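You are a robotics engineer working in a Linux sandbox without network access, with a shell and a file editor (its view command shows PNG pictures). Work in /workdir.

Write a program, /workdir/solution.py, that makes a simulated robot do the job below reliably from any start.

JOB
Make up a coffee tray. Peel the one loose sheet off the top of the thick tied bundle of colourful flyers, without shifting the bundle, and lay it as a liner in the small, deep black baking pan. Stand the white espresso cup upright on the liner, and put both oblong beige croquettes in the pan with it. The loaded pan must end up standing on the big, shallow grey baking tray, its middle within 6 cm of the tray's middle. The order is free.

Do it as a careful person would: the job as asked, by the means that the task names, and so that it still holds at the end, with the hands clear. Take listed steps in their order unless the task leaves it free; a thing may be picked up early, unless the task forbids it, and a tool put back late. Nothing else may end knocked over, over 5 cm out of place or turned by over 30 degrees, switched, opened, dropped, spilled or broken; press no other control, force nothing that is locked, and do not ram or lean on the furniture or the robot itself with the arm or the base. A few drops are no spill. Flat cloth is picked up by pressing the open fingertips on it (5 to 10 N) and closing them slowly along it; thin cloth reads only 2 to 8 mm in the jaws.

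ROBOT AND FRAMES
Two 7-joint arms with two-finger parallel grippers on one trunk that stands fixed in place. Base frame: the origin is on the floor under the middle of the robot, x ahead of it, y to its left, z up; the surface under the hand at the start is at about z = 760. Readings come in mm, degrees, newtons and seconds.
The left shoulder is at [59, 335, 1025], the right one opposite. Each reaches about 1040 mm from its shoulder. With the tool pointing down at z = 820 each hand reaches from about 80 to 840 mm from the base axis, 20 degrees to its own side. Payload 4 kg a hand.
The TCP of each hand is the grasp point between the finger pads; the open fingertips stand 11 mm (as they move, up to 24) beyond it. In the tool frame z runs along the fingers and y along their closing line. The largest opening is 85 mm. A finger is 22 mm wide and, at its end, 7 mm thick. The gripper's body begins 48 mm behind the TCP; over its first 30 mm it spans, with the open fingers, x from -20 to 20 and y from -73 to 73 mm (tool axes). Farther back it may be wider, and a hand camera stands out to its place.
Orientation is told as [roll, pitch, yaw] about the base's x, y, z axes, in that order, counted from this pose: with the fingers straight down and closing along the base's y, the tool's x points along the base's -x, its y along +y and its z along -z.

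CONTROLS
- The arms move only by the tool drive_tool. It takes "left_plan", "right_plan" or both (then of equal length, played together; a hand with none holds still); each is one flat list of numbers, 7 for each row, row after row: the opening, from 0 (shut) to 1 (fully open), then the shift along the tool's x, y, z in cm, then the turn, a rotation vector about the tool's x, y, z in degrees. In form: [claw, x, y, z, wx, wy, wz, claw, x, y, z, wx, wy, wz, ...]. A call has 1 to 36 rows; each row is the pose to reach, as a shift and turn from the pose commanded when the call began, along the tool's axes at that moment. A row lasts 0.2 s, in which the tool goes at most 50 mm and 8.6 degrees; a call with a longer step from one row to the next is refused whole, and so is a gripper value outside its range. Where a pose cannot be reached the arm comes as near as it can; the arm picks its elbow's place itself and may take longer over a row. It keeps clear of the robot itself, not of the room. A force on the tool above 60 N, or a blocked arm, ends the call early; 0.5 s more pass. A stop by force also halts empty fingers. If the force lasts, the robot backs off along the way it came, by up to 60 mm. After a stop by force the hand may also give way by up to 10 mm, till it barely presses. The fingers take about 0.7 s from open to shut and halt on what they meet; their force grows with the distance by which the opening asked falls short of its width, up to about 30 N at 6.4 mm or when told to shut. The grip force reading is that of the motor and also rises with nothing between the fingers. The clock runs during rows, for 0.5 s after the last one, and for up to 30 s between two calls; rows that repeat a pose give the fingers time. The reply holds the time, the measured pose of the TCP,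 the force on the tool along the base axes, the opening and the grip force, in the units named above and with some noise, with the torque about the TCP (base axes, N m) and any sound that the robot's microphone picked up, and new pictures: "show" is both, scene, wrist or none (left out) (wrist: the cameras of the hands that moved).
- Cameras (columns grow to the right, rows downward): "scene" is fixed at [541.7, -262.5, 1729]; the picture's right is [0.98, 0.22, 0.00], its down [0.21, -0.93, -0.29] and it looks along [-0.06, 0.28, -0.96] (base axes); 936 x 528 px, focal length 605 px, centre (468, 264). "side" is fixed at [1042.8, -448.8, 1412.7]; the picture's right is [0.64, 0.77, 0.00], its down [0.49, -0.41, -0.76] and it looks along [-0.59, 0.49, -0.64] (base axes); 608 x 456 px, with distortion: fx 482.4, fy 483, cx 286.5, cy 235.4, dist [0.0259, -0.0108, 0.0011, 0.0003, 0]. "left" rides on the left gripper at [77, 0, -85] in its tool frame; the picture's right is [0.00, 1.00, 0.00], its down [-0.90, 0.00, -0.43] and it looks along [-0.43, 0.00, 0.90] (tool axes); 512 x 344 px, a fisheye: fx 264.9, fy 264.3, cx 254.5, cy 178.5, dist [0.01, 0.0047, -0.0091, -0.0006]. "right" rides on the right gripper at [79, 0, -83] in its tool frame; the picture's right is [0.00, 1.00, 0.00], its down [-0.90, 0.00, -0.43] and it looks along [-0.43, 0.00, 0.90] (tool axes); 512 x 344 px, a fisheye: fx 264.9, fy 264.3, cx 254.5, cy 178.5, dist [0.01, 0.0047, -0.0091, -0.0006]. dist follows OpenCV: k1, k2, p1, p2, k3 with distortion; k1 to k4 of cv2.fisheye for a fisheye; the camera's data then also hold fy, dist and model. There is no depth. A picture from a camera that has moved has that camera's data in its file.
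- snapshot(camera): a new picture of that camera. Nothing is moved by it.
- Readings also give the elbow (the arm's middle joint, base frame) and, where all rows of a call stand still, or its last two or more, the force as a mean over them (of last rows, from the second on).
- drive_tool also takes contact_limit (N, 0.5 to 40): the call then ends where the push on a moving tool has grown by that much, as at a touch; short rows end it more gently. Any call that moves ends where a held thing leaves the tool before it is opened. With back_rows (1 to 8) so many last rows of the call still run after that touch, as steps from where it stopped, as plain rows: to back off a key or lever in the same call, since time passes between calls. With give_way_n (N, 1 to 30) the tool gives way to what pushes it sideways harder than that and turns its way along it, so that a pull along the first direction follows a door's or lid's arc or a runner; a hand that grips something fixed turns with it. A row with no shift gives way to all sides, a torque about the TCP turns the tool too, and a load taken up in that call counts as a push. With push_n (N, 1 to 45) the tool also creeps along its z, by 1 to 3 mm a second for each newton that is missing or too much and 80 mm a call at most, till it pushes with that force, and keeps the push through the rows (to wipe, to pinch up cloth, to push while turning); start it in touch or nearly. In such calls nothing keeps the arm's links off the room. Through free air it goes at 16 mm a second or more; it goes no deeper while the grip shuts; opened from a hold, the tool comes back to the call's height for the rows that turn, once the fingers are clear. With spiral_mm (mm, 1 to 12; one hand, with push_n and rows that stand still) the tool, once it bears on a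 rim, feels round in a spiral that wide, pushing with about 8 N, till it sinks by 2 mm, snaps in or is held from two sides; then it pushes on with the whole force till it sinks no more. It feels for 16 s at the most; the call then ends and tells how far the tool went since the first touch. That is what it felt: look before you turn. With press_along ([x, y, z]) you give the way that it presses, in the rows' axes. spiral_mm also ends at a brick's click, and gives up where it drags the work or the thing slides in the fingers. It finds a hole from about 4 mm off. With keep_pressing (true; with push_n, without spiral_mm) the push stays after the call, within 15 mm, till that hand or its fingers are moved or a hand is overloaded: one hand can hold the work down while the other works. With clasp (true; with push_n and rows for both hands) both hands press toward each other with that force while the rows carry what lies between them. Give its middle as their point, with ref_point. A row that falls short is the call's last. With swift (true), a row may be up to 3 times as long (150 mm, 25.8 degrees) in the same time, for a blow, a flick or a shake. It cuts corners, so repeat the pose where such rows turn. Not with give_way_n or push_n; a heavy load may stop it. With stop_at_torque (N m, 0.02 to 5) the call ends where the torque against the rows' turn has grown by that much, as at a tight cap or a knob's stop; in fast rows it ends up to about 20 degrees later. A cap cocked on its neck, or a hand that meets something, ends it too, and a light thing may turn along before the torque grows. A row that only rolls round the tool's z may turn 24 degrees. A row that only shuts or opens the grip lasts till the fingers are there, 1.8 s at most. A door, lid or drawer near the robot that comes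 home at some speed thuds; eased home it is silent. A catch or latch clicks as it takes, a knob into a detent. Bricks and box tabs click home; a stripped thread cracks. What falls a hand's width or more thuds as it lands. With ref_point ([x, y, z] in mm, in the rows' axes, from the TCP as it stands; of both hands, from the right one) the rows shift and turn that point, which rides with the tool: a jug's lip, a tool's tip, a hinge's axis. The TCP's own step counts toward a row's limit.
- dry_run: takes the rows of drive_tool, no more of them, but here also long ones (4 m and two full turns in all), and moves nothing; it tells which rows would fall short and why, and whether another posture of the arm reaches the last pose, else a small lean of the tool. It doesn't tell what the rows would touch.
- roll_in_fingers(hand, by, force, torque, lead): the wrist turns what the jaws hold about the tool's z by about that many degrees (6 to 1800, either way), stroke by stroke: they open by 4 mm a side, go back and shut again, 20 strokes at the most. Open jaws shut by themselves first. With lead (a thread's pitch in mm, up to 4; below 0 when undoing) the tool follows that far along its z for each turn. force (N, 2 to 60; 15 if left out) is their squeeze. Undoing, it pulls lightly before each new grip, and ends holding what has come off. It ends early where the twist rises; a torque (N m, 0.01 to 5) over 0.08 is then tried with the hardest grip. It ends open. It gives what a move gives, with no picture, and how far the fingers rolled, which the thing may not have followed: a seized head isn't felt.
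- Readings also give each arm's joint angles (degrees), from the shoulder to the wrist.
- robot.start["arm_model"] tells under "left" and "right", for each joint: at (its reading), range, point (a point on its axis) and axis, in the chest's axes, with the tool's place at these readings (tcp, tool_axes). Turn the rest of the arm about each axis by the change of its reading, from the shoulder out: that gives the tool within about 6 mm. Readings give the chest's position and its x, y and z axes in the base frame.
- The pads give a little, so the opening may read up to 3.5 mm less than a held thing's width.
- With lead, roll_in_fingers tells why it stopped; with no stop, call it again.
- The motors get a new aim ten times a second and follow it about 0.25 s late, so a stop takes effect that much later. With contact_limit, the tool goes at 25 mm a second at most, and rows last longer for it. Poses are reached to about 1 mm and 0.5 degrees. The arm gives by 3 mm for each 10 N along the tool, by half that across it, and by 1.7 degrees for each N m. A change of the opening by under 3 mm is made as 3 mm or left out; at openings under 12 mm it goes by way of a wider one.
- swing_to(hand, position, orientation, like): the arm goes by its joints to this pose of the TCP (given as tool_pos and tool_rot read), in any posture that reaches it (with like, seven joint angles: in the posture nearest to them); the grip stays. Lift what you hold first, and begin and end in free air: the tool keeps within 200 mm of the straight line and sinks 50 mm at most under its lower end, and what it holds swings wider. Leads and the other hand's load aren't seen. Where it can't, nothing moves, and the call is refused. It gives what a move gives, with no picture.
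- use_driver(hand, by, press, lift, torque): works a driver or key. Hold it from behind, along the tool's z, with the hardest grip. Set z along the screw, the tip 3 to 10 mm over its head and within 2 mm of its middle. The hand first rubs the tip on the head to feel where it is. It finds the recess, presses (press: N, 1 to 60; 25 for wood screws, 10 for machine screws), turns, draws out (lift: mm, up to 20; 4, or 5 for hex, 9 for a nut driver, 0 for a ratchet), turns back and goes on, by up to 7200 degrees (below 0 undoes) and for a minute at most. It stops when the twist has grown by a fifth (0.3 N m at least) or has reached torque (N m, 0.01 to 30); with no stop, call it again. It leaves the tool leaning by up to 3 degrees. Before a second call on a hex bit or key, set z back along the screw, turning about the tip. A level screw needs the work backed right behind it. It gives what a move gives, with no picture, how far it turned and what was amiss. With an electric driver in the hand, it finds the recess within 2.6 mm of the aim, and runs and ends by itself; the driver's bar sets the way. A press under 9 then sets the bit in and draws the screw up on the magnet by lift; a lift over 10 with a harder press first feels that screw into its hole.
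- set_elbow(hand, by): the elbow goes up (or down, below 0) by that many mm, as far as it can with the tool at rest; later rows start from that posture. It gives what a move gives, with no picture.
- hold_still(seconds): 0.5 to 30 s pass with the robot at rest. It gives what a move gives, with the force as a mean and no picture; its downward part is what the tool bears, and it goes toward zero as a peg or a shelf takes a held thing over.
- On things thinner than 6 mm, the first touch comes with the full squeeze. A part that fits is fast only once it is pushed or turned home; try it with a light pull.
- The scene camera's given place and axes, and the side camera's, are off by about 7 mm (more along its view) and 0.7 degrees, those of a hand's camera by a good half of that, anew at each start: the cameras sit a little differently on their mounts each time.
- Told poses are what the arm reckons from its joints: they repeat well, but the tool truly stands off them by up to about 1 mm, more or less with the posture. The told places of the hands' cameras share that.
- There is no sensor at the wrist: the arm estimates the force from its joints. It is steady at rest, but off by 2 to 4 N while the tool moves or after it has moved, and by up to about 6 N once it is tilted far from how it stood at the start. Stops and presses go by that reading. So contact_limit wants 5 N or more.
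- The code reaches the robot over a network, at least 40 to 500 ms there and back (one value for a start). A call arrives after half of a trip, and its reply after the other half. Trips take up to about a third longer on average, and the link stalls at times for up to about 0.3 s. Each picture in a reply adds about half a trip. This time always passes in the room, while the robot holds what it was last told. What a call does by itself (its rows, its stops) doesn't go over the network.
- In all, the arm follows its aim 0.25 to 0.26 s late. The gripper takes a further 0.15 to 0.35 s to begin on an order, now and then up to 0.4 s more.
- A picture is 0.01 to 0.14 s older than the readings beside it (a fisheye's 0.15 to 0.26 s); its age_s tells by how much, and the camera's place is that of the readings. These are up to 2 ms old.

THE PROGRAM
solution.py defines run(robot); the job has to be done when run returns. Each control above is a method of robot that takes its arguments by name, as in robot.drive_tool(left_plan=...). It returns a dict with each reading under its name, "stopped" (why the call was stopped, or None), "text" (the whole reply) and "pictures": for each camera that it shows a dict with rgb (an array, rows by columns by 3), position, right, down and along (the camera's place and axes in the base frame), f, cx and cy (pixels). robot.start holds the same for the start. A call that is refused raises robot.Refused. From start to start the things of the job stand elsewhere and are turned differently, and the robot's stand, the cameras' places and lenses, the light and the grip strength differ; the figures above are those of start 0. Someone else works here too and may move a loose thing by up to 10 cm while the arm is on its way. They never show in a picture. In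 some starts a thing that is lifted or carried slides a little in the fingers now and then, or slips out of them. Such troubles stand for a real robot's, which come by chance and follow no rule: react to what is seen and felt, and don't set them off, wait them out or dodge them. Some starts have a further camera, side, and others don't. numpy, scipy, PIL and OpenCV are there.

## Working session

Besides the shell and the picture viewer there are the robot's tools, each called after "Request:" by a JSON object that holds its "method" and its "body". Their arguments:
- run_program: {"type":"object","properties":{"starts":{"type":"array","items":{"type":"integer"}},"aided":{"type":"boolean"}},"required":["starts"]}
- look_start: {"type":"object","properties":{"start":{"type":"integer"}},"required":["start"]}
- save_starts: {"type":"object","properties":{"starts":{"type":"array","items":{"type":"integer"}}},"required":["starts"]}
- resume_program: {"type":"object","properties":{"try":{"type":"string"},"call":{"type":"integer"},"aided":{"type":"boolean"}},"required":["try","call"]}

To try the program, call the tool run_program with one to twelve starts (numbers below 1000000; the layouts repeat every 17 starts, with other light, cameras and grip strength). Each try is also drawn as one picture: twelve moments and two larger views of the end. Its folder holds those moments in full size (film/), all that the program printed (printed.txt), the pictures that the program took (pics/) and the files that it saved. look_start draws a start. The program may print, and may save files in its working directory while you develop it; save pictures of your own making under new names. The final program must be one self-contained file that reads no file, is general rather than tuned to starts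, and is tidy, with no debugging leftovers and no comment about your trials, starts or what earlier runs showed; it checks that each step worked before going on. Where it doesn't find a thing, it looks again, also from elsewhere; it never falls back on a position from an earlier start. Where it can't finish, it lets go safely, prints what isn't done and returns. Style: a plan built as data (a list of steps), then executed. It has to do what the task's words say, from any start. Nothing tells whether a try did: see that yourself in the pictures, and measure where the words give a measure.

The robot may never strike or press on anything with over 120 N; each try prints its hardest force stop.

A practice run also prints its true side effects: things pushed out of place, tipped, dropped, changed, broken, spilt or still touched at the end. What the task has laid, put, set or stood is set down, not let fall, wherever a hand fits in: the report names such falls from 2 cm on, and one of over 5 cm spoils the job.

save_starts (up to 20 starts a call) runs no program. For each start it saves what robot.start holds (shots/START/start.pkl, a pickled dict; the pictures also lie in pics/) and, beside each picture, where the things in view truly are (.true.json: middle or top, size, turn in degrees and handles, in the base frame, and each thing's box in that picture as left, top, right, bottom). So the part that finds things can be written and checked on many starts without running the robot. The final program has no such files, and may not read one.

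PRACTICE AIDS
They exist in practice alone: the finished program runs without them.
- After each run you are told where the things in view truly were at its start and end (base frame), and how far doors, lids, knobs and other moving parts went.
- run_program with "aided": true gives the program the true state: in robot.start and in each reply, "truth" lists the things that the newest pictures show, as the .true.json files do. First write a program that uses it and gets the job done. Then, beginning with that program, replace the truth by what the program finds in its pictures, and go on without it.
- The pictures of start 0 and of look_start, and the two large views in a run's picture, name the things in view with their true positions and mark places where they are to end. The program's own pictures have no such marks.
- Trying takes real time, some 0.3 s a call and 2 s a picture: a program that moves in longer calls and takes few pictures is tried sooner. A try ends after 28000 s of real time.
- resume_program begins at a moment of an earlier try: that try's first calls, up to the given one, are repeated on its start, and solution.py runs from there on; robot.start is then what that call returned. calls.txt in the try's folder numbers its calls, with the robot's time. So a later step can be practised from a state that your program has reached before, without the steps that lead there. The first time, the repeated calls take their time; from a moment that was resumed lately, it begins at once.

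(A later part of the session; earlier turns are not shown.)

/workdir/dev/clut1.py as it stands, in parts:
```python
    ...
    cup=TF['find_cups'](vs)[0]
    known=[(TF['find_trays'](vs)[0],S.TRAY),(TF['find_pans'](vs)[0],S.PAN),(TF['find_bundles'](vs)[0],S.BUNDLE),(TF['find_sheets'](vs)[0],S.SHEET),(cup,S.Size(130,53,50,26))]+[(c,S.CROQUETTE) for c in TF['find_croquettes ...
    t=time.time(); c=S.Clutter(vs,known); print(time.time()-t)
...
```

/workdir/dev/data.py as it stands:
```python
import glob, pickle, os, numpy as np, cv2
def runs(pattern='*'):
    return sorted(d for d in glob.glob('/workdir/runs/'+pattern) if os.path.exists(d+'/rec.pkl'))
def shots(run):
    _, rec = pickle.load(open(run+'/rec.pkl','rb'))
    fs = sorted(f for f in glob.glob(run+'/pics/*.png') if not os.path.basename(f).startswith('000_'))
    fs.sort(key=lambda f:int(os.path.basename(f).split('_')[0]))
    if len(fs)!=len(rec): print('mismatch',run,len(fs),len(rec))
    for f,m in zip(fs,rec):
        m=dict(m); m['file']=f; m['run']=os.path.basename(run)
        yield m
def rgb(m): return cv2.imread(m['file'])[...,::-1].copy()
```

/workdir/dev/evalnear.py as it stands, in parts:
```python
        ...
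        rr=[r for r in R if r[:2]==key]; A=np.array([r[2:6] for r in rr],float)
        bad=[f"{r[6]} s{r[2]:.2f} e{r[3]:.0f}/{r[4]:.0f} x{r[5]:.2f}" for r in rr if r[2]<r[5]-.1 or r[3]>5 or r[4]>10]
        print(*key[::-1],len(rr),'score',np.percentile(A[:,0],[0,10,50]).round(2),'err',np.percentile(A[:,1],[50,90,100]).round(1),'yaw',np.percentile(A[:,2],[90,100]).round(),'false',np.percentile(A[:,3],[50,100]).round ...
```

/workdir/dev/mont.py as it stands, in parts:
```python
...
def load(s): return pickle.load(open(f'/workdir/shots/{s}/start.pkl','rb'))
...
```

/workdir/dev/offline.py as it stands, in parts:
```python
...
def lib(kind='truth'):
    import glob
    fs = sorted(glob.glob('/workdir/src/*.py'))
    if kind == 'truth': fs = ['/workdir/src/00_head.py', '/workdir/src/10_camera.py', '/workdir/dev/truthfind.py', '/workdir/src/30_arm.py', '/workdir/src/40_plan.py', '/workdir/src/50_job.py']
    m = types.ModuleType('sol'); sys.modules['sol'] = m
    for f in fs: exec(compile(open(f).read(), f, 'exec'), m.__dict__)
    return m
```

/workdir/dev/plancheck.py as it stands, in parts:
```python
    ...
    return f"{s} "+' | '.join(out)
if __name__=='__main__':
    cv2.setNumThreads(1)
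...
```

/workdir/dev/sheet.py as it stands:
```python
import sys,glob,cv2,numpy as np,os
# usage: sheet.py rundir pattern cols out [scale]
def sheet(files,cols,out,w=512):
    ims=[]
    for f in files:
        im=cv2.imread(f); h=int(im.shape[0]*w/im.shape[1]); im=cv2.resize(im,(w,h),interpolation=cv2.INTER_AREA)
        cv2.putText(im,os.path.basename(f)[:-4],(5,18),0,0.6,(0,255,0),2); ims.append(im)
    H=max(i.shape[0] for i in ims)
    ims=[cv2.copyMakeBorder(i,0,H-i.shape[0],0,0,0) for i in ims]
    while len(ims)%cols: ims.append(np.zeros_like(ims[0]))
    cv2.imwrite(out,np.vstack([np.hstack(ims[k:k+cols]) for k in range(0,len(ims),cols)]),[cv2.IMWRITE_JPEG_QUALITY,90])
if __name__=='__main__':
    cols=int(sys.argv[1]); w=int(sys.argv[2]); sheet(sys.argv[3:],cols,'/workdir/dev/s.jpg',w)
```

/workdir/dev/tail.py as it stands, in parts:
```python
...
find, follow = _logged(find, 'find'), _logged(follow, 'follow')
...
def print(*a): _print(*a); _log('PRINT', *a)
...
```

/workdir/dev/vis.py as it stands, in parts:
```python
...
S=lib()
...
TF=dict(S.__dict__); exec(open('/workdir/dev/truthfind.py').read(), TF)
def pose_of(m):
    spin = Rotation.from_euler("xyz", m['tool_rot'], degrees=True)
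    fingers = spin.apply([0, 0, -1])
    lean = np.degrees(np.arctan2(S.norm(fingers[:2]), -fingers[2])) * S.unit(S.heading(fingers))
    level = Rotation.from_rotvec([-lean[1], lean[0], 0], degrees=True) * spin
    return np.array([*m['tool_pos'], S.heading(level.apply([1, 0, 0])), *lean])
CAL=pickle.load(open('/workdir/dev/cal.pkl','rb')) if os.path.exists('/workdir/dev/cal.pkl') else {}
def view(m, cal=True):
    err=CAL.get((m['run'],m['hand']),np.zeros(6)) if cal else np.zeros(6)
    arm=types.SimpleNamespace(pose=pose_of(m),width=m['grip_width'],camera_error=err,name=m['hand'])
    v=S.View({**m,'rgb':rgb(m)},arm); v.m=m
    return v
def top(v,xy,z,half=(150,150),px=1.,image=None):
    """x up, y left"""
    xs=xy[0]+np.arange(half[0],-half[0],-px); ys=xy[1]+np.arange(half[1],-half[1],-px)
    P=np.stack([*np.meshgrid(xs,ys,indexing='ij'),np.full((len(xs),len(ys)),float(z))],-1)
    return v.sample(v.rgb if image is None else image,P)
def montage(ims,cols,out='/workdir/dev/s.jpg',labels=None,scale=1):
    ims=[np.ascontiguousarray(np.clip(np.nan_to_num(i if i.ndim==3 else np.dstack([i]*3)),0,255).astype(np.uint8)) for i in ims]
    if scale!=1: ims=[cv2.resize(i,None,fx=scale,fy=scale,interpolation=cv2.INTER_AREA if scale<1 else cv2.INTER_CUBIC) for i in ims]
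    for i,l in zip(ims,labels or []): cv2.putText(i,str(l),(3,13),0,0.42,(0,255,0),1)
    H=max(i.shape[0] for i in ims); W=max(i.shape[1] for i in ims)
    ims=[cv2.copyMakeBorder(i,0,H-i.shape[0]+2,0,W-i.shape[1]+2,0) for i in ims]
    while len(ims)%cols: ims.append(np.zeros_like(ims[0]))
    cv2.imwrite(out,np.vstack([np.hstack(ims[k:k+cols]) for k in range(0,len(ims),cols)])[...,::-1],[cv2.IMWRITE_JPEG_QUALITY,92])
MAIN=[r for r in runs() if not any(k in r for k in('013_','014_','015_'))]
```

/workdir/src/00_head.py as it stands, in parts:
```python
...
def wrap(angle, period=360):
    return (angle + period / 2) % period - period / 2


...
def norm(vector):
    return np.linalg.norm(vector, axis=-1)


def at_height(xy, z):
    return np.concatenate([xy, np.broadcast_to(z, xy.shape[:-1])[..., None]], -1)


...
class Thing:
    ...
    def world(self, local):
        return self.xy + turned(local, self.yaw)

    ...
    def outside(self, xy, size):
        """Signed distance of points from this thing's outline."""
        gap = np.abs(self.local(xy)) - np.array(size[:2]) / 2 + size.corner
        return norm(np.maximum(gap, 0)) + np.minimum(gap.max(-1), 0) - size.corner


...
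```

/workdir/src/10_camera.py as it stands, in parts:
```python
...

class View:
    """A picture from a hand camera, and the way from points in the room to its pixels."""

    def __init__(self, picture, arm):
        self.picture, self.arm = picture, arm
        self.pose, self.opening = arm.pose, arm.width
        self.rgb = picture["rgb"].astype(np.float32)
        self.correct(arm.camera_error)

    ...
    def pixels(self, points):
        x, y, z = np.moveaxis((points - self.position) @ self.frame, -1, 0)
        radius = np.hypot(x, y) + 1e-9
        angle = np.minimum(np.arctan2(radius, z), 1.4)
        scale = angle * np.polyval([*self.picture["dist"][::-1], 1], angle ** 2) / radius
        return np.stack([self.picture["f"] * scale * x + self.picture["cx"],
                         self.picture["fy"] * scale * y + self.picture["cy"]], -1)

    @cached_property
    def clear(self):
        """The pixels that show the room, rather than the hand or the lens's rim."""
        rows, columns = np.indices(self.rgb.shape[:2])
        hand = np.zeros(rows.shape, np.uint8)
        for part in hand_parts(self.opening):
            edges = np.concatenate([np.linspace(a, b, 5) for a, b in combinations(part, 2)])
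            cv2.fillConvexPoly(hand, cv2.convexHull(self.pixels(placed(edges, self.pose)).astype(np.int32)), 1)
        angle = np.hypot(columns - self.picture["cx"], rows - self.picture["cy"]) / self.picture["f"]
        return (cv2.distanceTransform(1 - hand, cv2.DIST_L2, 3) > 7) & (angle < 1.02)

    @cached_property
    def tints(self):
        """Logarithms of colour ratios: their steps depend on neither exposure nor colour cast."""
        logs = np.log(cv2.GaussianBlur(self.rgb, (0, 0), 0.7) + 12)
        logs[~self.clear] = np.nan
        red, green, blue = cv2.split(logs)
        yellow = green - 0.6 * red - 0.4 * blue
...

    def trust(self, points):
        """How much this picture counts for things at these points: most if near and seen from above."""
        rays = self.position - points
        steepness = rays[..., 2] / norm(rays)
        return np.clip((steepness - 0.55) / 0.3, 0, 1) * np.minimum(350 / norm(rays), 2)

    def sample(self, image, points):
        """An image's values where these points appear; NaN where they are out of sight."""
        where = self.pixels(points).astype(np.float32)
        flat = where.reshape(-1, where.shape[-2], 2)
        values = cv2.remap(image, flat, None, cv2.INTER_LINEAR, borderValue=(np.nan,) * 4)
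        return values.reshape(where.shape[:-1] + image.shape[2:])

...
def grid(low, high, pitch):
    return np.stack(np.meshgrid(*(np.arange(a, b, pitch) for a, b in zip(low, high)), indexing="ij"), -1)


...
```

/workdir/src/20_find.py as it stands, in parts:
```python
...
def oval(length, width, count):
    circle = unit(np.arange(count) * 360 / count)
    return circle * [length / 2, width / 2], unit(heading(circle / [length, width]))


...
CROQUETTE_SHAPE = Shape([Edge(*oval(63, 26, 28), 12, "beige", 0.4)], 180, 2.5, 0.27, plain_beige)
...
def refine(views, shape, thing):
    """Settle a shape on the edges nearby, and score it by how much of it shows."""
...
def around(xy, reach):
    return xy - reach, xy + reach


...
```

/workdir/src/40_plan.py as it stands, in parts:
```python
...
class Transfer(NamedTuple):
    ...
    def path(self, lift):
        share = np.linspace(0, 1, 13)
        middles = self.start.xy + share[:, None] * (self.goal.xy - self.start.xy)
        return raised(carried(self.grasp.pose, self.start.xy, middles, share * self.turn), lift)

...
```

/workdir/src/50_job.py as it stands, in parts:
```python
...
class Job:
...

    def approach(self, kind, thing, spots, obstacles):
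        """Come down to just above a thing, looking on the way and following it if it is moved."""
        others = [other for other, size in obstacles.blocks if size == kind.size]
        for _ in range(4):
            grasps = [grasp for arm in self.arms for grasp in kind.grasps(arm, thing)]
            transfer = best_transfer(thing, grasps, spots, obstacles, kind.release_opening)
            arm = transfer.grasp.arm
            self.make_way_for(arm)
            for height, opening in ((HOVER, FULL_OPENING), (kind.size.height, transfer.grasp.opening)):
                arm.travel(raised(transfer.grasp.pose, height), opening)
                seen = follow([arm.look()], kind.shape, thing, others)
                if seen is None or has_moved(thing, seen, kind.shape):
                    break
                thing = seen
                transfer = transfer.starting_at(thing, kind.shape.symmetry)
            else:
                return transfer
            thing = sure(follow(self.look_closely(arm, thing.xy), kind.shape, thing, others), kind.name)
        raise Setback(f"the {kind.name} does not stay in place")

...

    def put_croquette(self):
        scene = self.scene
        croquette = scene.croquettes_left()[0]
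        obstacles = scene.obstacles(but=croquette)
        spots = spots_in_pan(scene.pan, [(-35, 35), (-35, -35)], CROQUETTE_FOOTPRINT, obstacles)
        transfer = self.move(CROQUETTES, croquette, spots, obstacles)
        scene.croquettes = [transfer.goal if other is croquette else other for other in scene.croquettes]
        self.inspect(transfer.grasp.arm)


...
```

```bash
cd /workdir; cat > dev/beige.py <<'EOF'
import sys; sys.path.insert(0,'/workdir/dev')
from vis import *
import warnings; warnings.simplefilter('ignore')
ims=[]
for r in sys.argv[1:]:
    vs=[view(m) for m in shots('/workdir/runs/'+r) if 'survey' in m['where']][:6]
    for v in (vs[1],vs[3],vs[4]):
        logs=np.log(cv2.GaussianBlur(v.rgb,(0,0),0.7)+12); R,G,B=cv2.split(logs); Y=G-0.6*R-0.4*B; Y=Y-np.median(Y[v.clear])
        ims+=[v.rgb,128+Y*900,v.tints['beige']*255]
        for c in TF['find_croquettes'](vs):
            P=S.at_height(c.world(S.oval(40,10,12)[0]),772.); Q=S.at_height(c.world(S.oval(90,52,12)[0]),772.)
            print(r,v.arm.name,'in',np.nanmean(v.sample(v.rgb,P),0).round(),'Y%.3f'%np.nanmean(v.sample(Y,P)),'G-B%.2f'%np.nanmean(v.sample(G-B,P)),'R-G%.2f'%np.nanmean(v.sample(R-G,P)),'out',np.nanmean(v.sample(v.rgb,Q),0).round(),'Y%.3f'%np.nanmean(v.sample(Y,Q)))
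montage(ims,3,scale=0.9)
EOF
python3 dev/beige.py 019_start35
```

```text
019_start35 left in [nan nan nan] Ynan G-Bnan R-Gnan out [nan nan nan] Ynan
019_start35 left in [nan nan nan] Ynan G-Bnan R-Gnan out [nan nan nan] Ynan
019_start35 right in [254. 254. 183.] Y0.103 G-B0.31 R-G0.00 out [243. 223. 159.] Y0.054
019_start35 right in [255. 255. 180.] Y0.110 G-B0.33 R-G0.00 out [254. 237. 172.] Y0.060
019_start35 right in [254. 254. 193.] Y0.092 G-B0.26 R-G0.00 out [241. 222. 160.] Y0.058
019_start35 right in [254. 254. 187.] Y0.104 G-B0.29 R-G0.00 out [254. 249. 185.] Y0.090
```

View /workdir/dev/s.jpg

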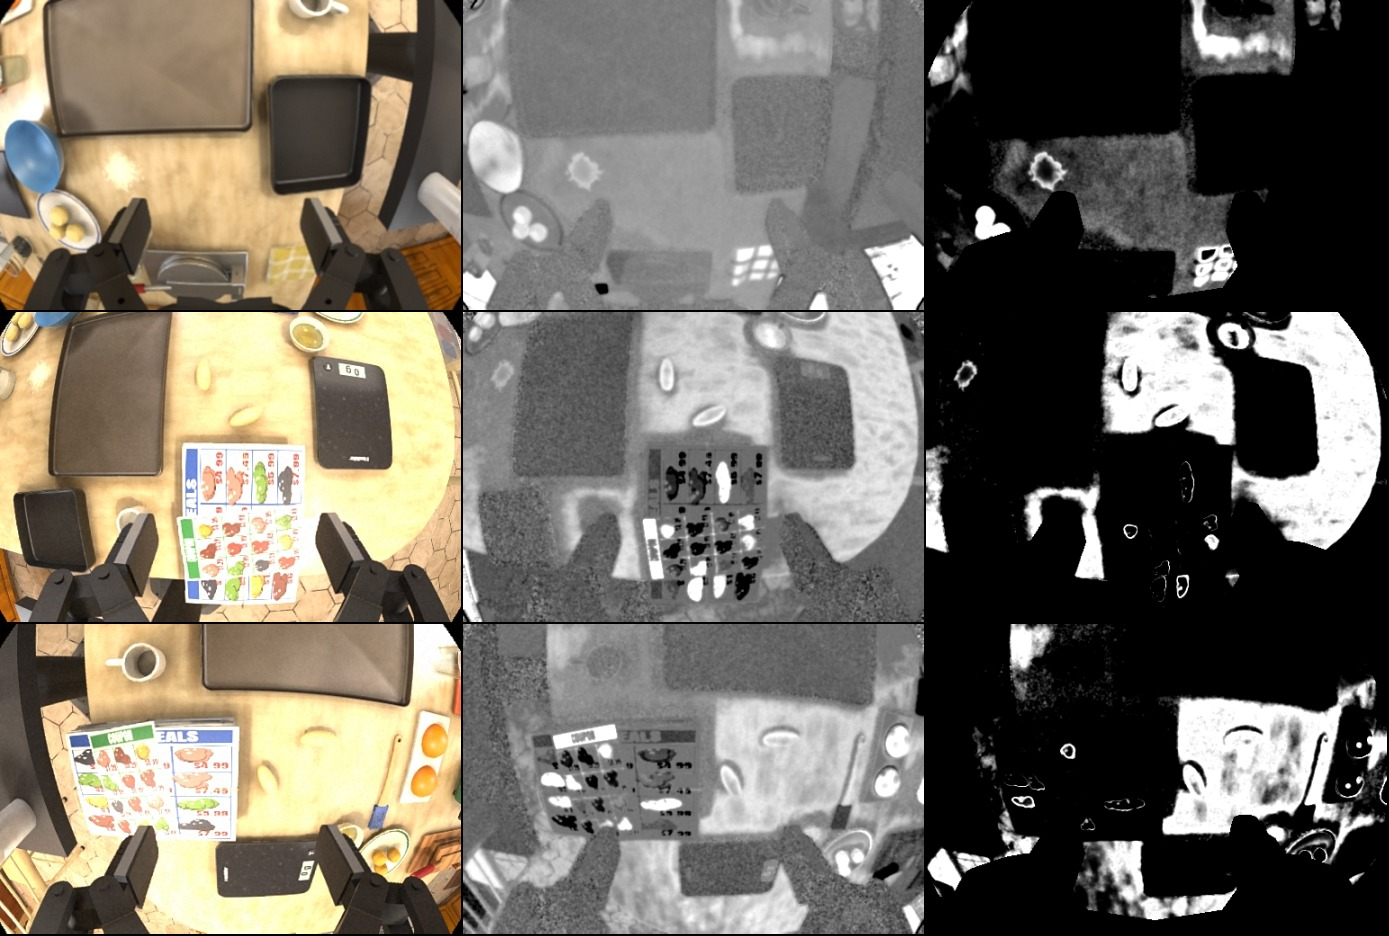

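Request:
{"method": "save_starts", "body": {"starts": [1000,1001,1002,1003,1004,1005,1006,1007,1008,1009,1010,1011,1012,1013,1014,1015,1016,1017,1018,35]}}

```text
shots/1000: start.pkl, pics/000_scene.true.json, pics/000_right.true.json, pics/000_left.true.json, pics/000_side.true.json
shots/1001: start.pkl, pics/000_scene.true.json, pics/000_right.true.json, pics/000_left.true.json, pics/000_side.true.json
shots/1002: start.pkl, pics/000_scene.true.json, pics/000_right.true.json, pics/000_left.true.json, pics/000_side.true.json
shots/1003: start.pkl, pics/000_scene.true.json, pics/000_right.true.json, pics/000_left.true.json, pics/000_side.true.json
shots/1004: start.pkl, pics/000_scene.true.json, pics/000_right.true.json, pics/000_left.true.json, pics/000_side.true.json
shots/1005: start.pkl, pics/000_scene.true.json, pics/000_right.true.json, pics/000_left.true.json, pics/000_side.true.json
shots/1006: start.pkl, pics/000_scene.true.json, pics/000_right.true.json, pics/000_left.true.json, pics/000_side.true.json
shots/1007: start.pkl, pics/000_scene.true.json, pics/000_right.true.json, pics/000_left.true.json, pics/000_side.true.json
shots/1008: start.pkl, pics/000_scene.true.json, pics/000_right.true.json, pics/000_left.true.json, pics/000_side.true.json
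shots/1009: start.pkl, pics/000_scene.true.json, pics/000_right.true.json, pics/000_left.true.json, pics/000_side.true.json
shots/1010: start.pkl, pics/000_scene.true.json, pics/000_right.true.json, pics/000_left.true.json, pics/000_side.true.json
shots/1011: start.pkl, pics/000_scene.true.json, pics/000_right.true.json, pics/000_left.true.json, pics/000_side.true.json
shots/1012: start.pkl, pics/000_scene.true.json, pics/000_right.true.json, pics/000_left.true.json, pics/000_side.true.json
shots/1013: start.pkl, pics/000_scene.true.json, pics/000_right.true.json, pics/000_left.true.json, pics/000_side.true.json
shots/1014: start.pkl, pics/000_scene.true.json, pics/000_right.true.json, pics/000_left.true.json, pics/000_side.true.json
shots/1015: start.pkl, pics/000_scene.true.json, pics/000_right.true.json, pics/000_left.true.json, pics/000_side.true.json
shots/1016: start.pkl, pics/000_scene.true.json, pics/000_right.true.json, pics/000_left.true.json, pics/000_side.true.json
shots/1017: start.pkl, pics/000_scene.true.json, pics/000_right.true.json, pics/000_left.true.json, pics/000_side.true.json
shots/1018: start.pkl, pics/000_scene.true.json, pics/000_right.true.json, pics/000_left.true.json, pics/000_side.true.json
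shots/35: start.pkl, pics/000_scene.true.json, pics/000_right.true.json, pics/000_left.true.json, pics/000_side.true.json
```

Request:
{"method": "save_starts", "body": {"starts": [1019,1020,1021,1022,1023,1024,1025,1026,1027,1028,1029,1030,1031,1032,1033,1034,1035,1036,1037,1038]}}

```text
shots/1019: start.pkl, pics/000_scene.true.json, pics/000_right.true.json, pics/000_left.true.json, pics/000_side.true.json
shots/1020: start.pkl, pics/000_scene.true.json, pics/000_right.true.json, pics/000_left.true.json, pics/000_side.true.json
shots/1021: start.pkl, pics/000_scene.true.json, pics/000_right.true.json, pics/000_left.true.json, pics/000_side.true.json
shots/1022: start.pkl, pics/000_scene.true.json, pics/000_right.true.json, pics/000_left.true.json, pics/000_side.true.json
shots/1023: start.pkl, pics/000_scene.true.json, pics/000_right.true.json, pics/000_left.true.json, pics/000_side.true.json
shots/1024: start.pkl, pics/000_scene.true.json, pics/000_right.true.json, pics/000_left.true.json, pics/000_side.true.json
shots/1025: start.pkl, pics/000_scene.true.json, pics/000_right.true.json, pics/000_left.true.json, pics/000_side.true.json
shots/1026: start.pkl, pics/000_scene.true.json, pics/000_right.true.json, pics/000_left.true.json, pics/000_side.true.json
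shots/1027: start.pkl, pics/000_scene.true.json, pics/000_right.true.json, pics/000_left.true.json, pics/000_side.true.json
shots/1028: start.pkl, pics/000_scene.true.json, pics/000_right.true.json, pics/000_left.true.json, pics/000_side.true.json
shots/1029: start.pkl, pics/000_scene.true.json, pics/000_right.true.json, pics/000_left.true.json, pics/000_side.true.json
shots/1030: start.pkl, pics/000_scene.true.json, pics/000_right.true.json, pics/000_left.true.json, pics/000_side.true.json
shots/1031: start.pkl, pics/000_scene.true.json, pics/000_right.true.json, pics/000_left.true.json, pics/000_side.true.json
shots/1032: start.pkl, pics/000_scene.true.json, pics/000_right.true.json, pics/000_left.true.json, pics/000_side.true.json
shots/1033: start.pkl, pics/000_scene.true.json, pics/000_right.true.json, pics/000_left.true.json, pics/000_side.true.json
shots/1034: start.pkl, pics/000_scene.true.json, pics/000_right.true.json, pics/000_left.true.json, pics/000_side.true.json
shots/1035: start.pkl, pics/000_scene.true.json, pics/000_right.true.json, pics/000_left.true.json, pics/000_side.true.json
shots/1036: start.pkl, pics/000_scene.true.json, pics/000_right.true.json, pics/000_left.true.json, pics/000_side.true.json
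shots/1037: start.pkl, pics/000_scene.true.json, pics/000_right.true.json, pics/000_left.true.json, pics/000_side.true.json
shots/1038: start.pkl, pics/000_scene.true.json, pics/000_right.true.json, pics/000_left.true.json, pics/000_side.true.json
```

Request:
{"method": "save_starts", "body": {"starts": [1039,1040,1041,1042,1043,1044,1045,1046,1047,1048,1049,1050,1051,1052,1053,1054,1055,1056,1057,1058]}}

```text
shots/1039: start.pkl, pics/000_scene.true.json, pics/000_right.true.json, pics/000_left.true.json, pics/000_side.true.json
shots/1040: start.pkl, pics/000_scene.true.json, pics/000_right.true.json, pics/000_left.true.json, pics/000_side.true.json
shots/1041: start.pkl, pics/000_scene.true.json, pics/000_right.true.json, pics/000_left.true.json, pics/000_side.true.json
shots/1042: start.pkl, pics/000_scene.true.json, pics/000_right.true.json, pics/000_left.true.json, pics/000_side.true.json
shots/1043: start.pkl, pics/000_scene.true.json, pics/000_right.true.json, pics/000_left.true.json, pics/000_side.true.json
shots/1044: start.pkl, pics/000_scene.true.json, pics/000_right.true.json, pics/000_left.true.json, pics/000_side.true.json
shots/1045: start.pkl, pics/000_scene.true.json, pics/000_right.true.json, pics/000_left.true.json, pics/000_side.true.json
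shots/1046: start.pkl, pics/000_scene.true.json, pics/000_right.true.json, pics/000_left.true.json, pics/000_side.true.json
shots/1047: start.pkl, pics/000_scene.true.json, pics/000_right.true.json, pics/000_left.true.json, pics/000_side.true.json
shots/1048: start.pkl, pics/000_scene.true.json, pics/000_right.true.json, pics/000_left.true.json, pics/000_side.true.json
shots/1049: start.pkl, pics/000_scene.true.json, pics/000_right.true.json, pics/000_left.true.json, pics/000_side.true.json
shots/1050: start.pkl, pics/000_scene.true.json, pics/000_right.true.json, pics/000_left.true.json, pics/000_side.true.json
shots/1051: start.pkl, pics/000_scene.true.json, pics/000_right.true.json, pics/000_left.true.json, pics/000_side.true.json
shots/1052: start.pkl, pics/000_scene.true.json, pics/000_right.true.json, pics/000_left.true.json, pics/000_side.true.json
shots/1053: start.pkl, pics/000_scene.true.json, pics/000_right.true.json, pics/000_left.true.json, pics/000_side.true.json
shots/1054: start.pkl, pics/000_scene.true.json, pics/000_right.true.json, pics/000_left.true.json, pics/000_side.true.json
shots/1055: start.pkl, pics/000_scene.true.json, pics/000_right.true.json, pics/000_left.true.json, pics/000_side.true.json
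shots/1056: start.pkl, pics/000_scene.true.json, pics/000_right.true.json, pics/000_left.true.json, pics/000_side.true.json
shots/1057: start.pkl, pics/000_scene.true.json, pics/000_right.true.json, pics/000_left.true.json, pics/000_side.true.json
shots/1058: start.pkl, pics/000_scene.true.json, pics/000_right.true.json, pics/000_left.true.json, pics/000_side.true.json
```

Request:
{"method": "save_starts", "body": {"starts": [1059,1060,1061,1062,1063,1064,1065,1066,1067,1068,1069,1070,1071,1072,1073,1074,1075,1076,1077,1078]}}

```text
shots/1059: start.pkl, pics/000_scene.true.json, pics/000_right.true.json, pics/000_left.true.json, pics/000_side.true.json
shots/1060: start.pkl, pics/000_scene.true.json, pics/000_right.true.json, pics/000_left.true.json, pics/000_side.true.json
shots/1061: start.pkl, pics/000_scene.true.json, pics/000_right.true.json, pics/000_left.true.json, pics/000_side.true.json
shots/1062: start.pkl, pics/000_scene.true.json, pics/000_right.true.json, pics/000_left.true.json, pics/000_side.true.json
shots/1063: start.pkl, pics/000_scene.true.json, pics/000_right.true.json, pics/000_left.true.json, pics/000_side.true.json
shots/1064: start.pkl, pics/000_scene.true.json, pics/000_right.true.json, pics/000_left.true.json, pics/000_side.true.json
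shots/1065: start.pkl, pics/000_scene.true.json, pics/000_right.true.json, pics/000_left.true.json, pics/000_side.true.json
shots/1066: start.pkl, pics/000_scene.true.json, pics/000_right.true.json, pics/000_left.true.json, pics/000_side.true.json
shots/1067: start.pkl, pics/000_scene.true.json, pics/000_right.true.json, pics/000_left.true.json, pics/000_side.true.json
shots/1068: start.pkl, pics/000_scene.true.json, pics/000_right.true.json, pics/000_left.true.json, pics/000_side.true.json
shots/1069: start.pkl, pics/000_scene.true.json, pics/000_right.true.json, pics/000_left.true.json, pics/000_side.true.json
shots/1070: start.pkl, pics/000_scene.true.json, pics/000_right.true.json, pics/000_left.true.json, pics/000_side.true.json
shots/1071: start.pkl, pics/000_scene.true.json, pics/000_right.true.json, pics/000_left.true.json, pics/000_side.true.json
shots/1072: start.pkl, pics/000_scene.true.json, pics/000_right.true.json, pics/000_left.true.json, pics/000_side.true.json
shots/1073: start.pkl, pics/000_scene.true.json, pics/000_right.true.json, pics/000_left.true.json, pics/000_side.true.json
shots/1074: start.pkl, pics/000_scene.true.json, pics/000_right.true.json, pics/000_left.true.json, pics/000_side.true.json
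shots/1075: start.pkl, pics/000_scene.true.json, pics/000_right.true.json, pics/000_left.true.json, pics/000_side.true.json
shots/1076: start.pkl, pics/000_scene.true.json, pics/000_right.true.json, pics/000_left.true.json, pics/000_side.true.json
shots/1077: start.pkl, pics/000_scene.true.json, pics/000_right.true.json, pics/000_left.true.json, pics/000_side.true.json
shots/1078: start.pkl, pics/000_scene.true.json, pics/000_right.true.json, pics/000_left.true.json, pics/000_side.true.json
```

```bash
cd /workdir; cat >> dev/vis.py <<'EOF'
import json
def start_view(s,hand):
    st=pickle.load(open(f'/workdir/shots/{s}/start.pkl','rb')); p=dict(st['pictures'][hand])
    t=json.load(open(f'/workdir/shots/{s}/pics/000_{hand}.true.json')); p['truth']=t if isinstance(t,list) else t.get('things',t)
    arm=types.SimpleNamespace(pose=pose_of(dict(tool_pos=st[hand+'_tool_pos'],tool_rot=st[hand+'_tool_rot'])),width=85.,camera_error=np.zeros(6),name=hand)
    v=S.View(p,arm); v.m=dict(run=str(s)); return v
STARTS=sorted(int(d) for d in os.listdir('/workdir/shots'))
EOF
cat > dev/expo.py <<'EOF'
import sys; sys.path.insert(0,'/workdir/dev')
from vis import *
import warnings; warnings.simplefilter('ignore')
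rows=[]
for s in STARTS:
    v=start_view(s,'right')
    for c in TF['find_croquettes']([v])[:1]:
        P=S.at_height(c.world(S.oval(40,10,12)[0]),772.); Q=S.at_height(c.world(S.oval(100,62,12)[0]),772.)
        a=np.nanmedian(v.sample(v.rgb,P),0); b=np.nanmedian(v.sample(v.rgb,Q),0)
        if np.isfinite(a).all(): rows.append((a[1],s,a,b,top(v,c.xy,772,(60,60),1)))
rows.sort(key=lambda r:-r[0]-r[3][1])
print(len(rows),len(STARTS)); print(' '.join(f"{r[1]}:{r[2].astype(int)}/{r[3].astype(int)}" for r in rows[:14]+rows[-4:]))
print(np.percentile([r[3][0] for r in rows],[0,10,25,50,75,90]))
montage([r[4] for r in rows],12,labels=[r[1] for r in rows])
EOF
python3 dev/expo.py
```

```text
97 97
35:[254 253 164]/[253 239 175] 1069:[255 254 187]/[254 232 185] 1076:[254 254 196]/[247 220 176] 1034:[254 253 167]/[254 215 147] 1067:[249 246 172]/[239 220 170] 1028:[255 244 169]/[249 221 167] 1010:[254 248 171]/[251 207 154] 1061:[255 242 158]/[238 210 159] 1058:[254 229 138]/[251 215 146] 1070:[255 243 163]/[241 199 140] 6:[254 236 175]/[245 205 163] 1045:[254 227 142]/[248 208 154] 1018:[253 235 155]/[234 199 152] 1020:[253 234 160]/[222 196 153] 1031:[45 38 31]/[88 76 57] 1013:[50 44 37]/[63 56 49] 1074:[52 44 35]/[56 48 38] 1012:[45 37 29]/[47 39 32]
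[ 47.26269531 142.80810547 184.26855469 210.27148438 228.21679688
 243.04199219]
```

View /workdir/dev/s.jpg

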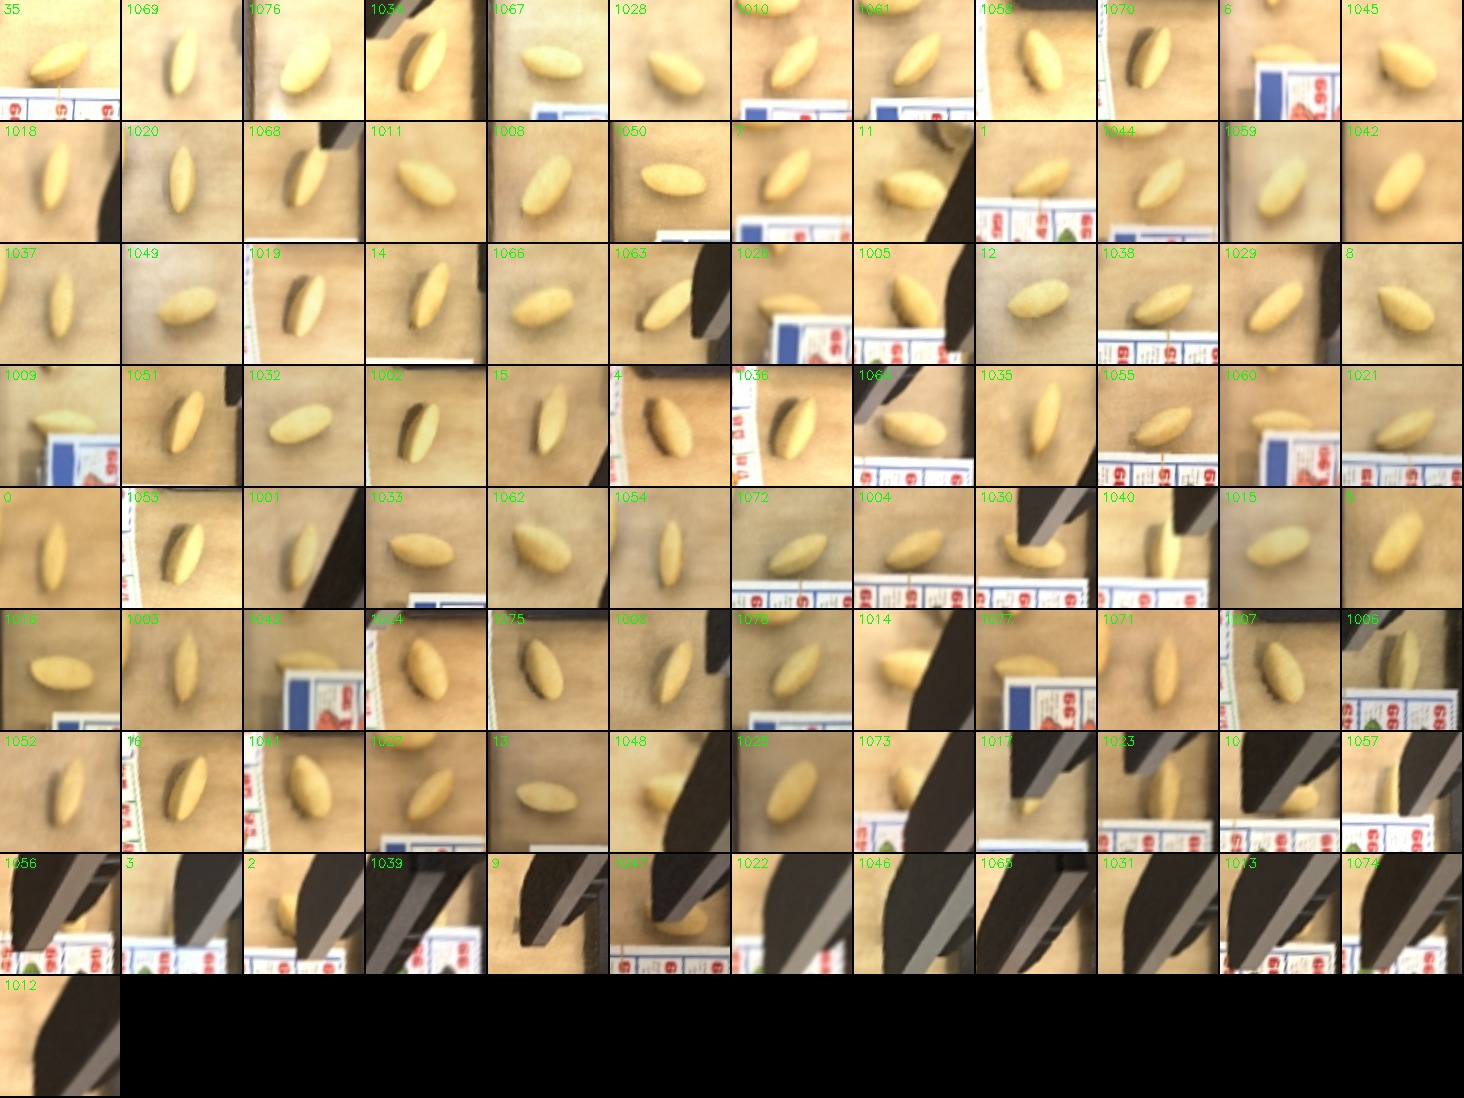

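```bash
cd /workdir; P=runs/019_start35/pics; python3 dev/sheet.py 3 470 $P/000_scene.png $P/000_side.png $P/007_left.png $P/033_left.png $P/037_left.png $P/040_left.png $P/045_right.png $P/049_right.png $P/052_right.png
cat > dev/expo2.py <<'EOF'
import sys; sys.path.insert(0,'/workdir/dev')
from vis import *
import warnings; warnings.simplefilter('ignore')
out=[]
for s in STARTS:
    st=pickle.load(open(f'/workdir/shots/{s}/start.pkl','rb')); r=start_view(s,'right'); l=start_view(s,'left')
    b=TF['find_bundles']([r])[0]
    P=S.at_height(b.xy+S.grid((190,-60),(330,100),10),760.)
    g=lambda v:np.nanmedian(v.sample(v.rgb,P)[...,1])
    p=st['pictures']['scene']; d=(P-p['position'])@np.array([p['right'],p['down'],p['along']]).T; u=(d[...,:2]/d[...,2:]*p['f']+[p['cx'],p['cy']]).astype(int)
    ok=(u[...,1]>=0)&(u[...,1]<p['rgb'].shape[0])&(u[...,0]>=0)&(u[...,0]<p['rgb'].shape[1])
    out.append((s,g(r),g(l),np.median(p['rgb'][u[ok][:,1],u[ok][:,0],1])))
A=np.array(out); A=A[np.argsort(-A[:,1])]; print(A[:14].round().astype(int).tolist()); print(np.corrcoef(np.nan_to_num(A[:,1:],nan=180).T).round(2)); print(np.nanpercentile(A[:,1:],[0,10,50,90,100],axis=0).round().T)
EOF
python3 dev/expo2.py
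```

```text
[[1058, 248, 174, 214], [1076, 244, 220, 211], [35, 241, 190, 183], [1069, 235, 208, 216], [1067, 232, 233, 212], [1034, 231, 236, 171], [1028, 226, 201, 190], [1019, 220, 220, 220], [1045, 219, 209, 185], [1057, 216, 183, 199], [11, 216, 211, 207], [1050, 216, 215, 202], [1070, 215, 203, 196], [1010, 215, 245, 223]]
[[1.   0.49 0.42]
 [0.49 1.   0.43]
 [0.42 0.43 1.  ]]
[[140. 165. 198. 216. 248.]
 [152. 169. 192. 221. 254.]
 [148. 171. 193. 215. 241.]]
```

View /workdir/dev/s.jpg

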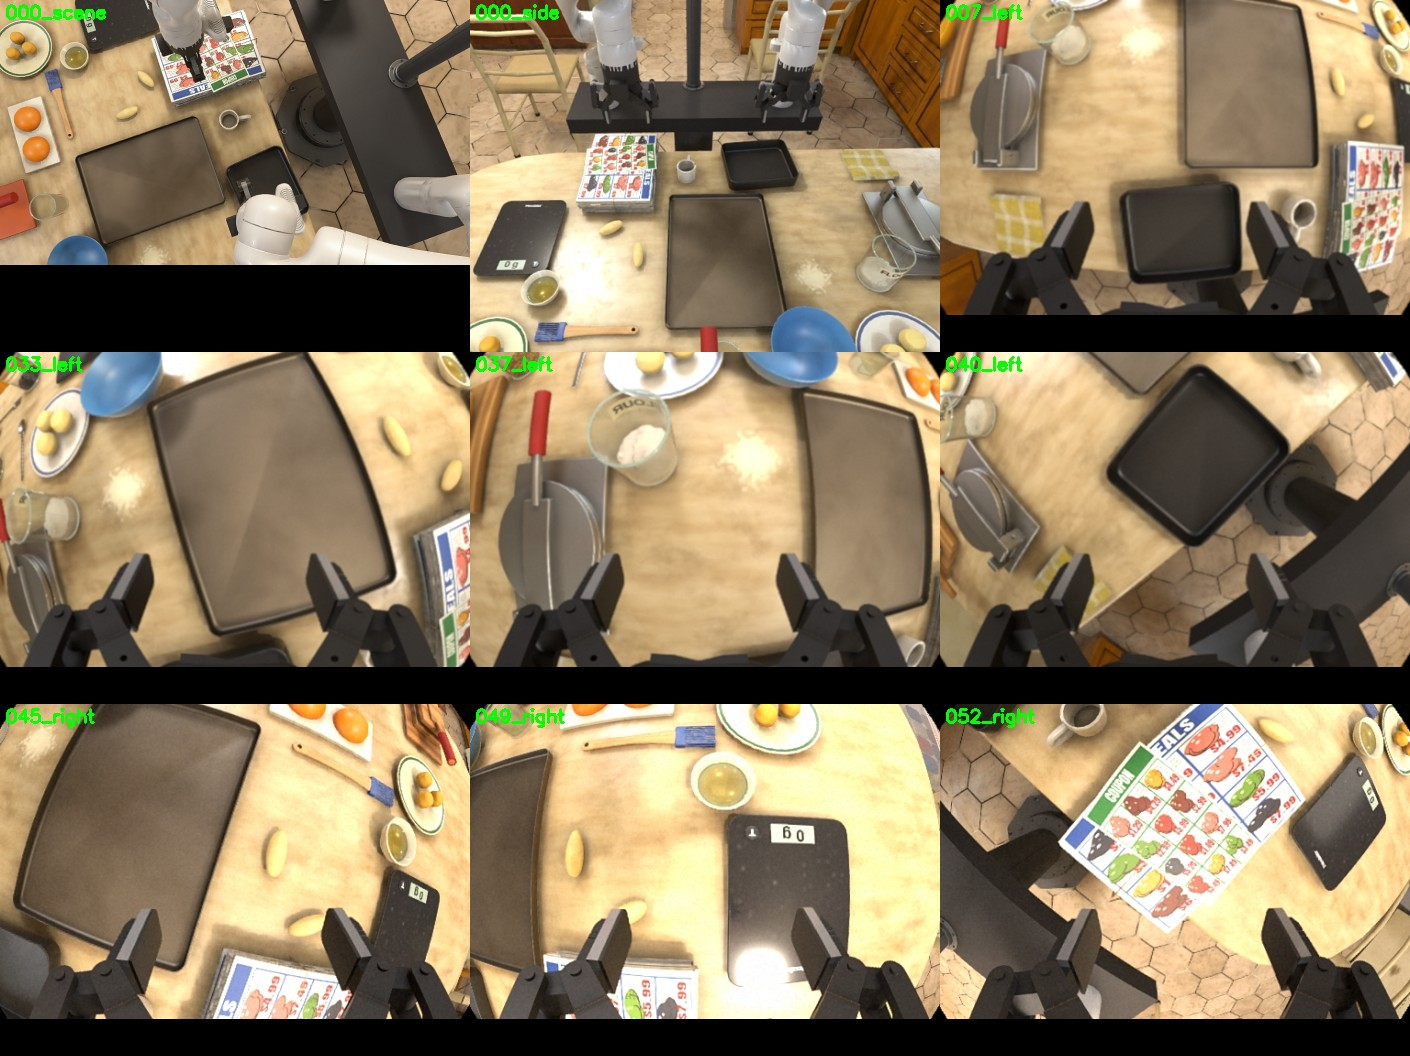

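```bash
cd /workdir; python3 - <<'EOF'
p='src/10_camera.py'; s=open(p).read()
a=s.index('    @cached_property\n    def tints'); b=s.index('    def trust')
s=s[:a]+'''    @cached_property
    def tints(self):
        """Logarithms of colour ratios: their steps depend on neither exposure nor colour cast."""
        logs = np.log(cv2.GaussianBlur(self.rgb, (0, 0), 0.7) + 12)
        logs[~self.clear] = np.nan
        red, green, blue = cv2.split(logs)
        return {"light": 0.3 * red + 0.5 * green + 0.2 * blue, "white": blue, "green": green - red,
                "blue": blue - red, "beige": beige(red, green, blue)}

'''+s[b:]
s=s.replace('''class View:''','''def beige(red, green, blue):
    """How far each pixel has the colour of a croquette, which is a little yellower than the wood."""
    burnt = np.log(12 + 247)
    wood = (red > burnt - 0.45) & (red < burnt) & (green - blue > 0.15)
    if wood.any():
        red = np.where(red > burnt, np.maximum(red, green + np.median((red - green)[wood]) - 0.015), red)
    yellow = green - 0.6 * red - 0.4 * blue
    share = np.float32(np.interp(yellow - np.nanmedian(yellow), (0.015, 0.065, 0.15, 0.2), (0, 1, 1, 0))
                       * np.interp(green - blue, (0.1, 0.25, 0.58, 0.7), (0, 1, 1, 0))
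                       * np.interp(red - green, (-0.05, 0.0), (0, 1)))
    # Where green is burnt out as well, the colour is taken from the nearest pixels that show one.
    nearest = ndimage.distance_transform_edt((green > burnt) & (green - blue > 0.15),
                                             return_distances=False, return_indices=True)
    return np.maximum(share, cv2.GaussianBlur(share[tuple(nearest)], (0, 0), 0.7))


class View:''')
open(p,'w').write(s)
EOF
sed -i "s/^MAIN=.*/MAIN=[r for r in runs() if not any(k in r for k in('013_','014_','015_','011_start4','011_start6'))]/" dev/vis.py
python3 - <<'EOF'
p='/workdir/dev/vis.py'; s=open(p).read()
s=s.replace("def view(m, cal=True):","def view(m, cal=True, gain=1):").replace("v=S.View({**m,'rgb':rgb(m)},arm)","v=S.View({**m,'rgb':np.clip(rgb(m)*float(gain),0,255)},arm)")
s+='''
def survey_shots(r): return [m for m in shots(r) if 'survey' in m['where']][:6]
def gain_for(r,level):
    """gain that brings the green of the wood beyond the bundle to a level, in the right camera"""
    if not level: return 1
    v=view(survey_shots(r)[3]); b=TF['find_bundles']([v])[0]
    return level/np.nanmedian(v.sample(v.rgb,S.at_height(b.xy+S.grid((190,-60),(330,100),10),760.))[...,1])
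'''
open(p,'w').write(s)
EOF
cat dev/calib.py
cat > dev/evalcro.py <<'EOF'
import sys,time; sys.path.insert(0,'/workdir/dev')
from vis import *
from multiprocessing import Pool
import warnings; warnings.simplefilter('ignore')
shape=S.CROQUETTE_SHAPE._replace(least_score=0)
def one(a):
    r,level=a; g=gain_for(r,level); out=[]; rng=np.random.default_rng(0)
    mk=lambda m:view(m,gain=g if m['hand']=='right' else 1)
    def add(name,vs,t,found,true):
        c=S.refine(vs,shape,S.replace(t,xy=t.xy+rng.uniform(-3,3,2),yaw=t.yaw+rng.uniform(-4,4)))
        if name=='survey' and not any(S.norm(f.xy-t.xy)<15 for f in found): c=S.replace(c,score=-c.score)
        o=[f.score for f in found if all(S.norm(f.xy-u.xy)>=22 for u in true)]
        out.append((name,level,c.score,S.norm(c.xy-t.xy),abs(S.wrap(c.yaw-t.yaw,180)),max(o,default=0),vs[0].m['run'][4:]+'/'+os.path.basename(vs[-1].m['file'])[:3]))
    vs=[mk(m) for m in survey_shots(r)]; true=TF['find_croquettes'](vs)
    found=S.find(vs,shape,S.WORKSPACE,760,20)
    for t in true: add('survey',vs,t,found,true)
    sh=list(shots(r))
    for k,m in enumerate(sh):
        w=m['where']
        if 'put_croq' in w and 'approach' in w:
            vs=[mk(m)]; true=TF['find_croquettes'](vs)
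            for t in true:
                if S.norm(t.xy-m['tool_pos'][:2])<70: add('low' if m['grip_width']<80 else 'hover',vs,t,S.find(vs,shape,S.around(t.xy,125),t.z,5),true)
        if 'put_croq' in w and 'inspect' in w and 'inspect' in sh[k-1]['where']:
            vs=[mk(sh[k-1]),mk(m)]; true=TF['find_croquettes'](vs); pan=TF['find_pans'](vs)[0]
            found=[f for f in S.find(vs,shape,S.around(pan.xy,110),767,10) if pan.outside(f.xy,S.PAN)<0]
            for t in true:
                if pan.outside(t.xy,S.PAN)<0: add('pan',vs,S.replace(t,z=767.2),found,true)
    return out
if __name__=='__main__':
    cv2.setNumThreads(1); levels=[int(a) for a in sys.argv[1:]]
    with Pool(2) as p: R=sum(p.map(one,[(r,l) for l in levels for r in MAIN if l==0 or 'start35' not in r],1),[])
    for key in sorted({r[:2] for r in R}):
        rr=[r for r in R if r[:2]==key]; A=np.array([r[2:6] for r in rr],float)
        bad=[f"{r[6]} s{r[2]:.2f} e{r[3]:.0f}/{r[4]:.0f} x{r[5]:.2f}" for r in rr if r[2]<r[5]+.03 or r[2]<.3 or r[3]>6 or r[4]>12]
        print(*key,len(rr),'score',np.percentile(A[:,0],[0,10,50]).round(2),'err',np.percentile(A[:,1],[50,90,100]).round(1),'yaw',np.percentile(A[:,2],[90,100]).round(),'false',np.percentile(A[:,3],[50,100]).round(2),len(bad),bad[:2])
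EOF
```

```text
import sys,time; sys.path.insert(0,'/workdir/dev')
from vis import *
class A: pass
cal={}
for r in MAIN:
    sh=[m for m in shots(r) if m['where'].startswith('survey')]
    out=[]
    for k in range(0,len(sh)-5,6):
        vs=[view(m,False) for m in sh[k:k+6]]
        arms={h:A() for h in('left','right')}
        for a in arms.values(): a.camera_error=np.zeros(6)
        for v in vs: v.arm=arms[v.m['hand']]
        t=time.time(); S.calibrate(vs)
        if k==0:
            for h,a in arms.items(): cal[os.path.basename(r),h]=a.camera_error
        print(os.path.basename(r),*(a.camera_error.round(2) for a in arms.values()),getattr(S.calibrate,'info',''),round(time.time()-t,1))
        if k>=6: break
pickle.dump(cal,open('/workdir/dev/cal.pkl','wb'))
```

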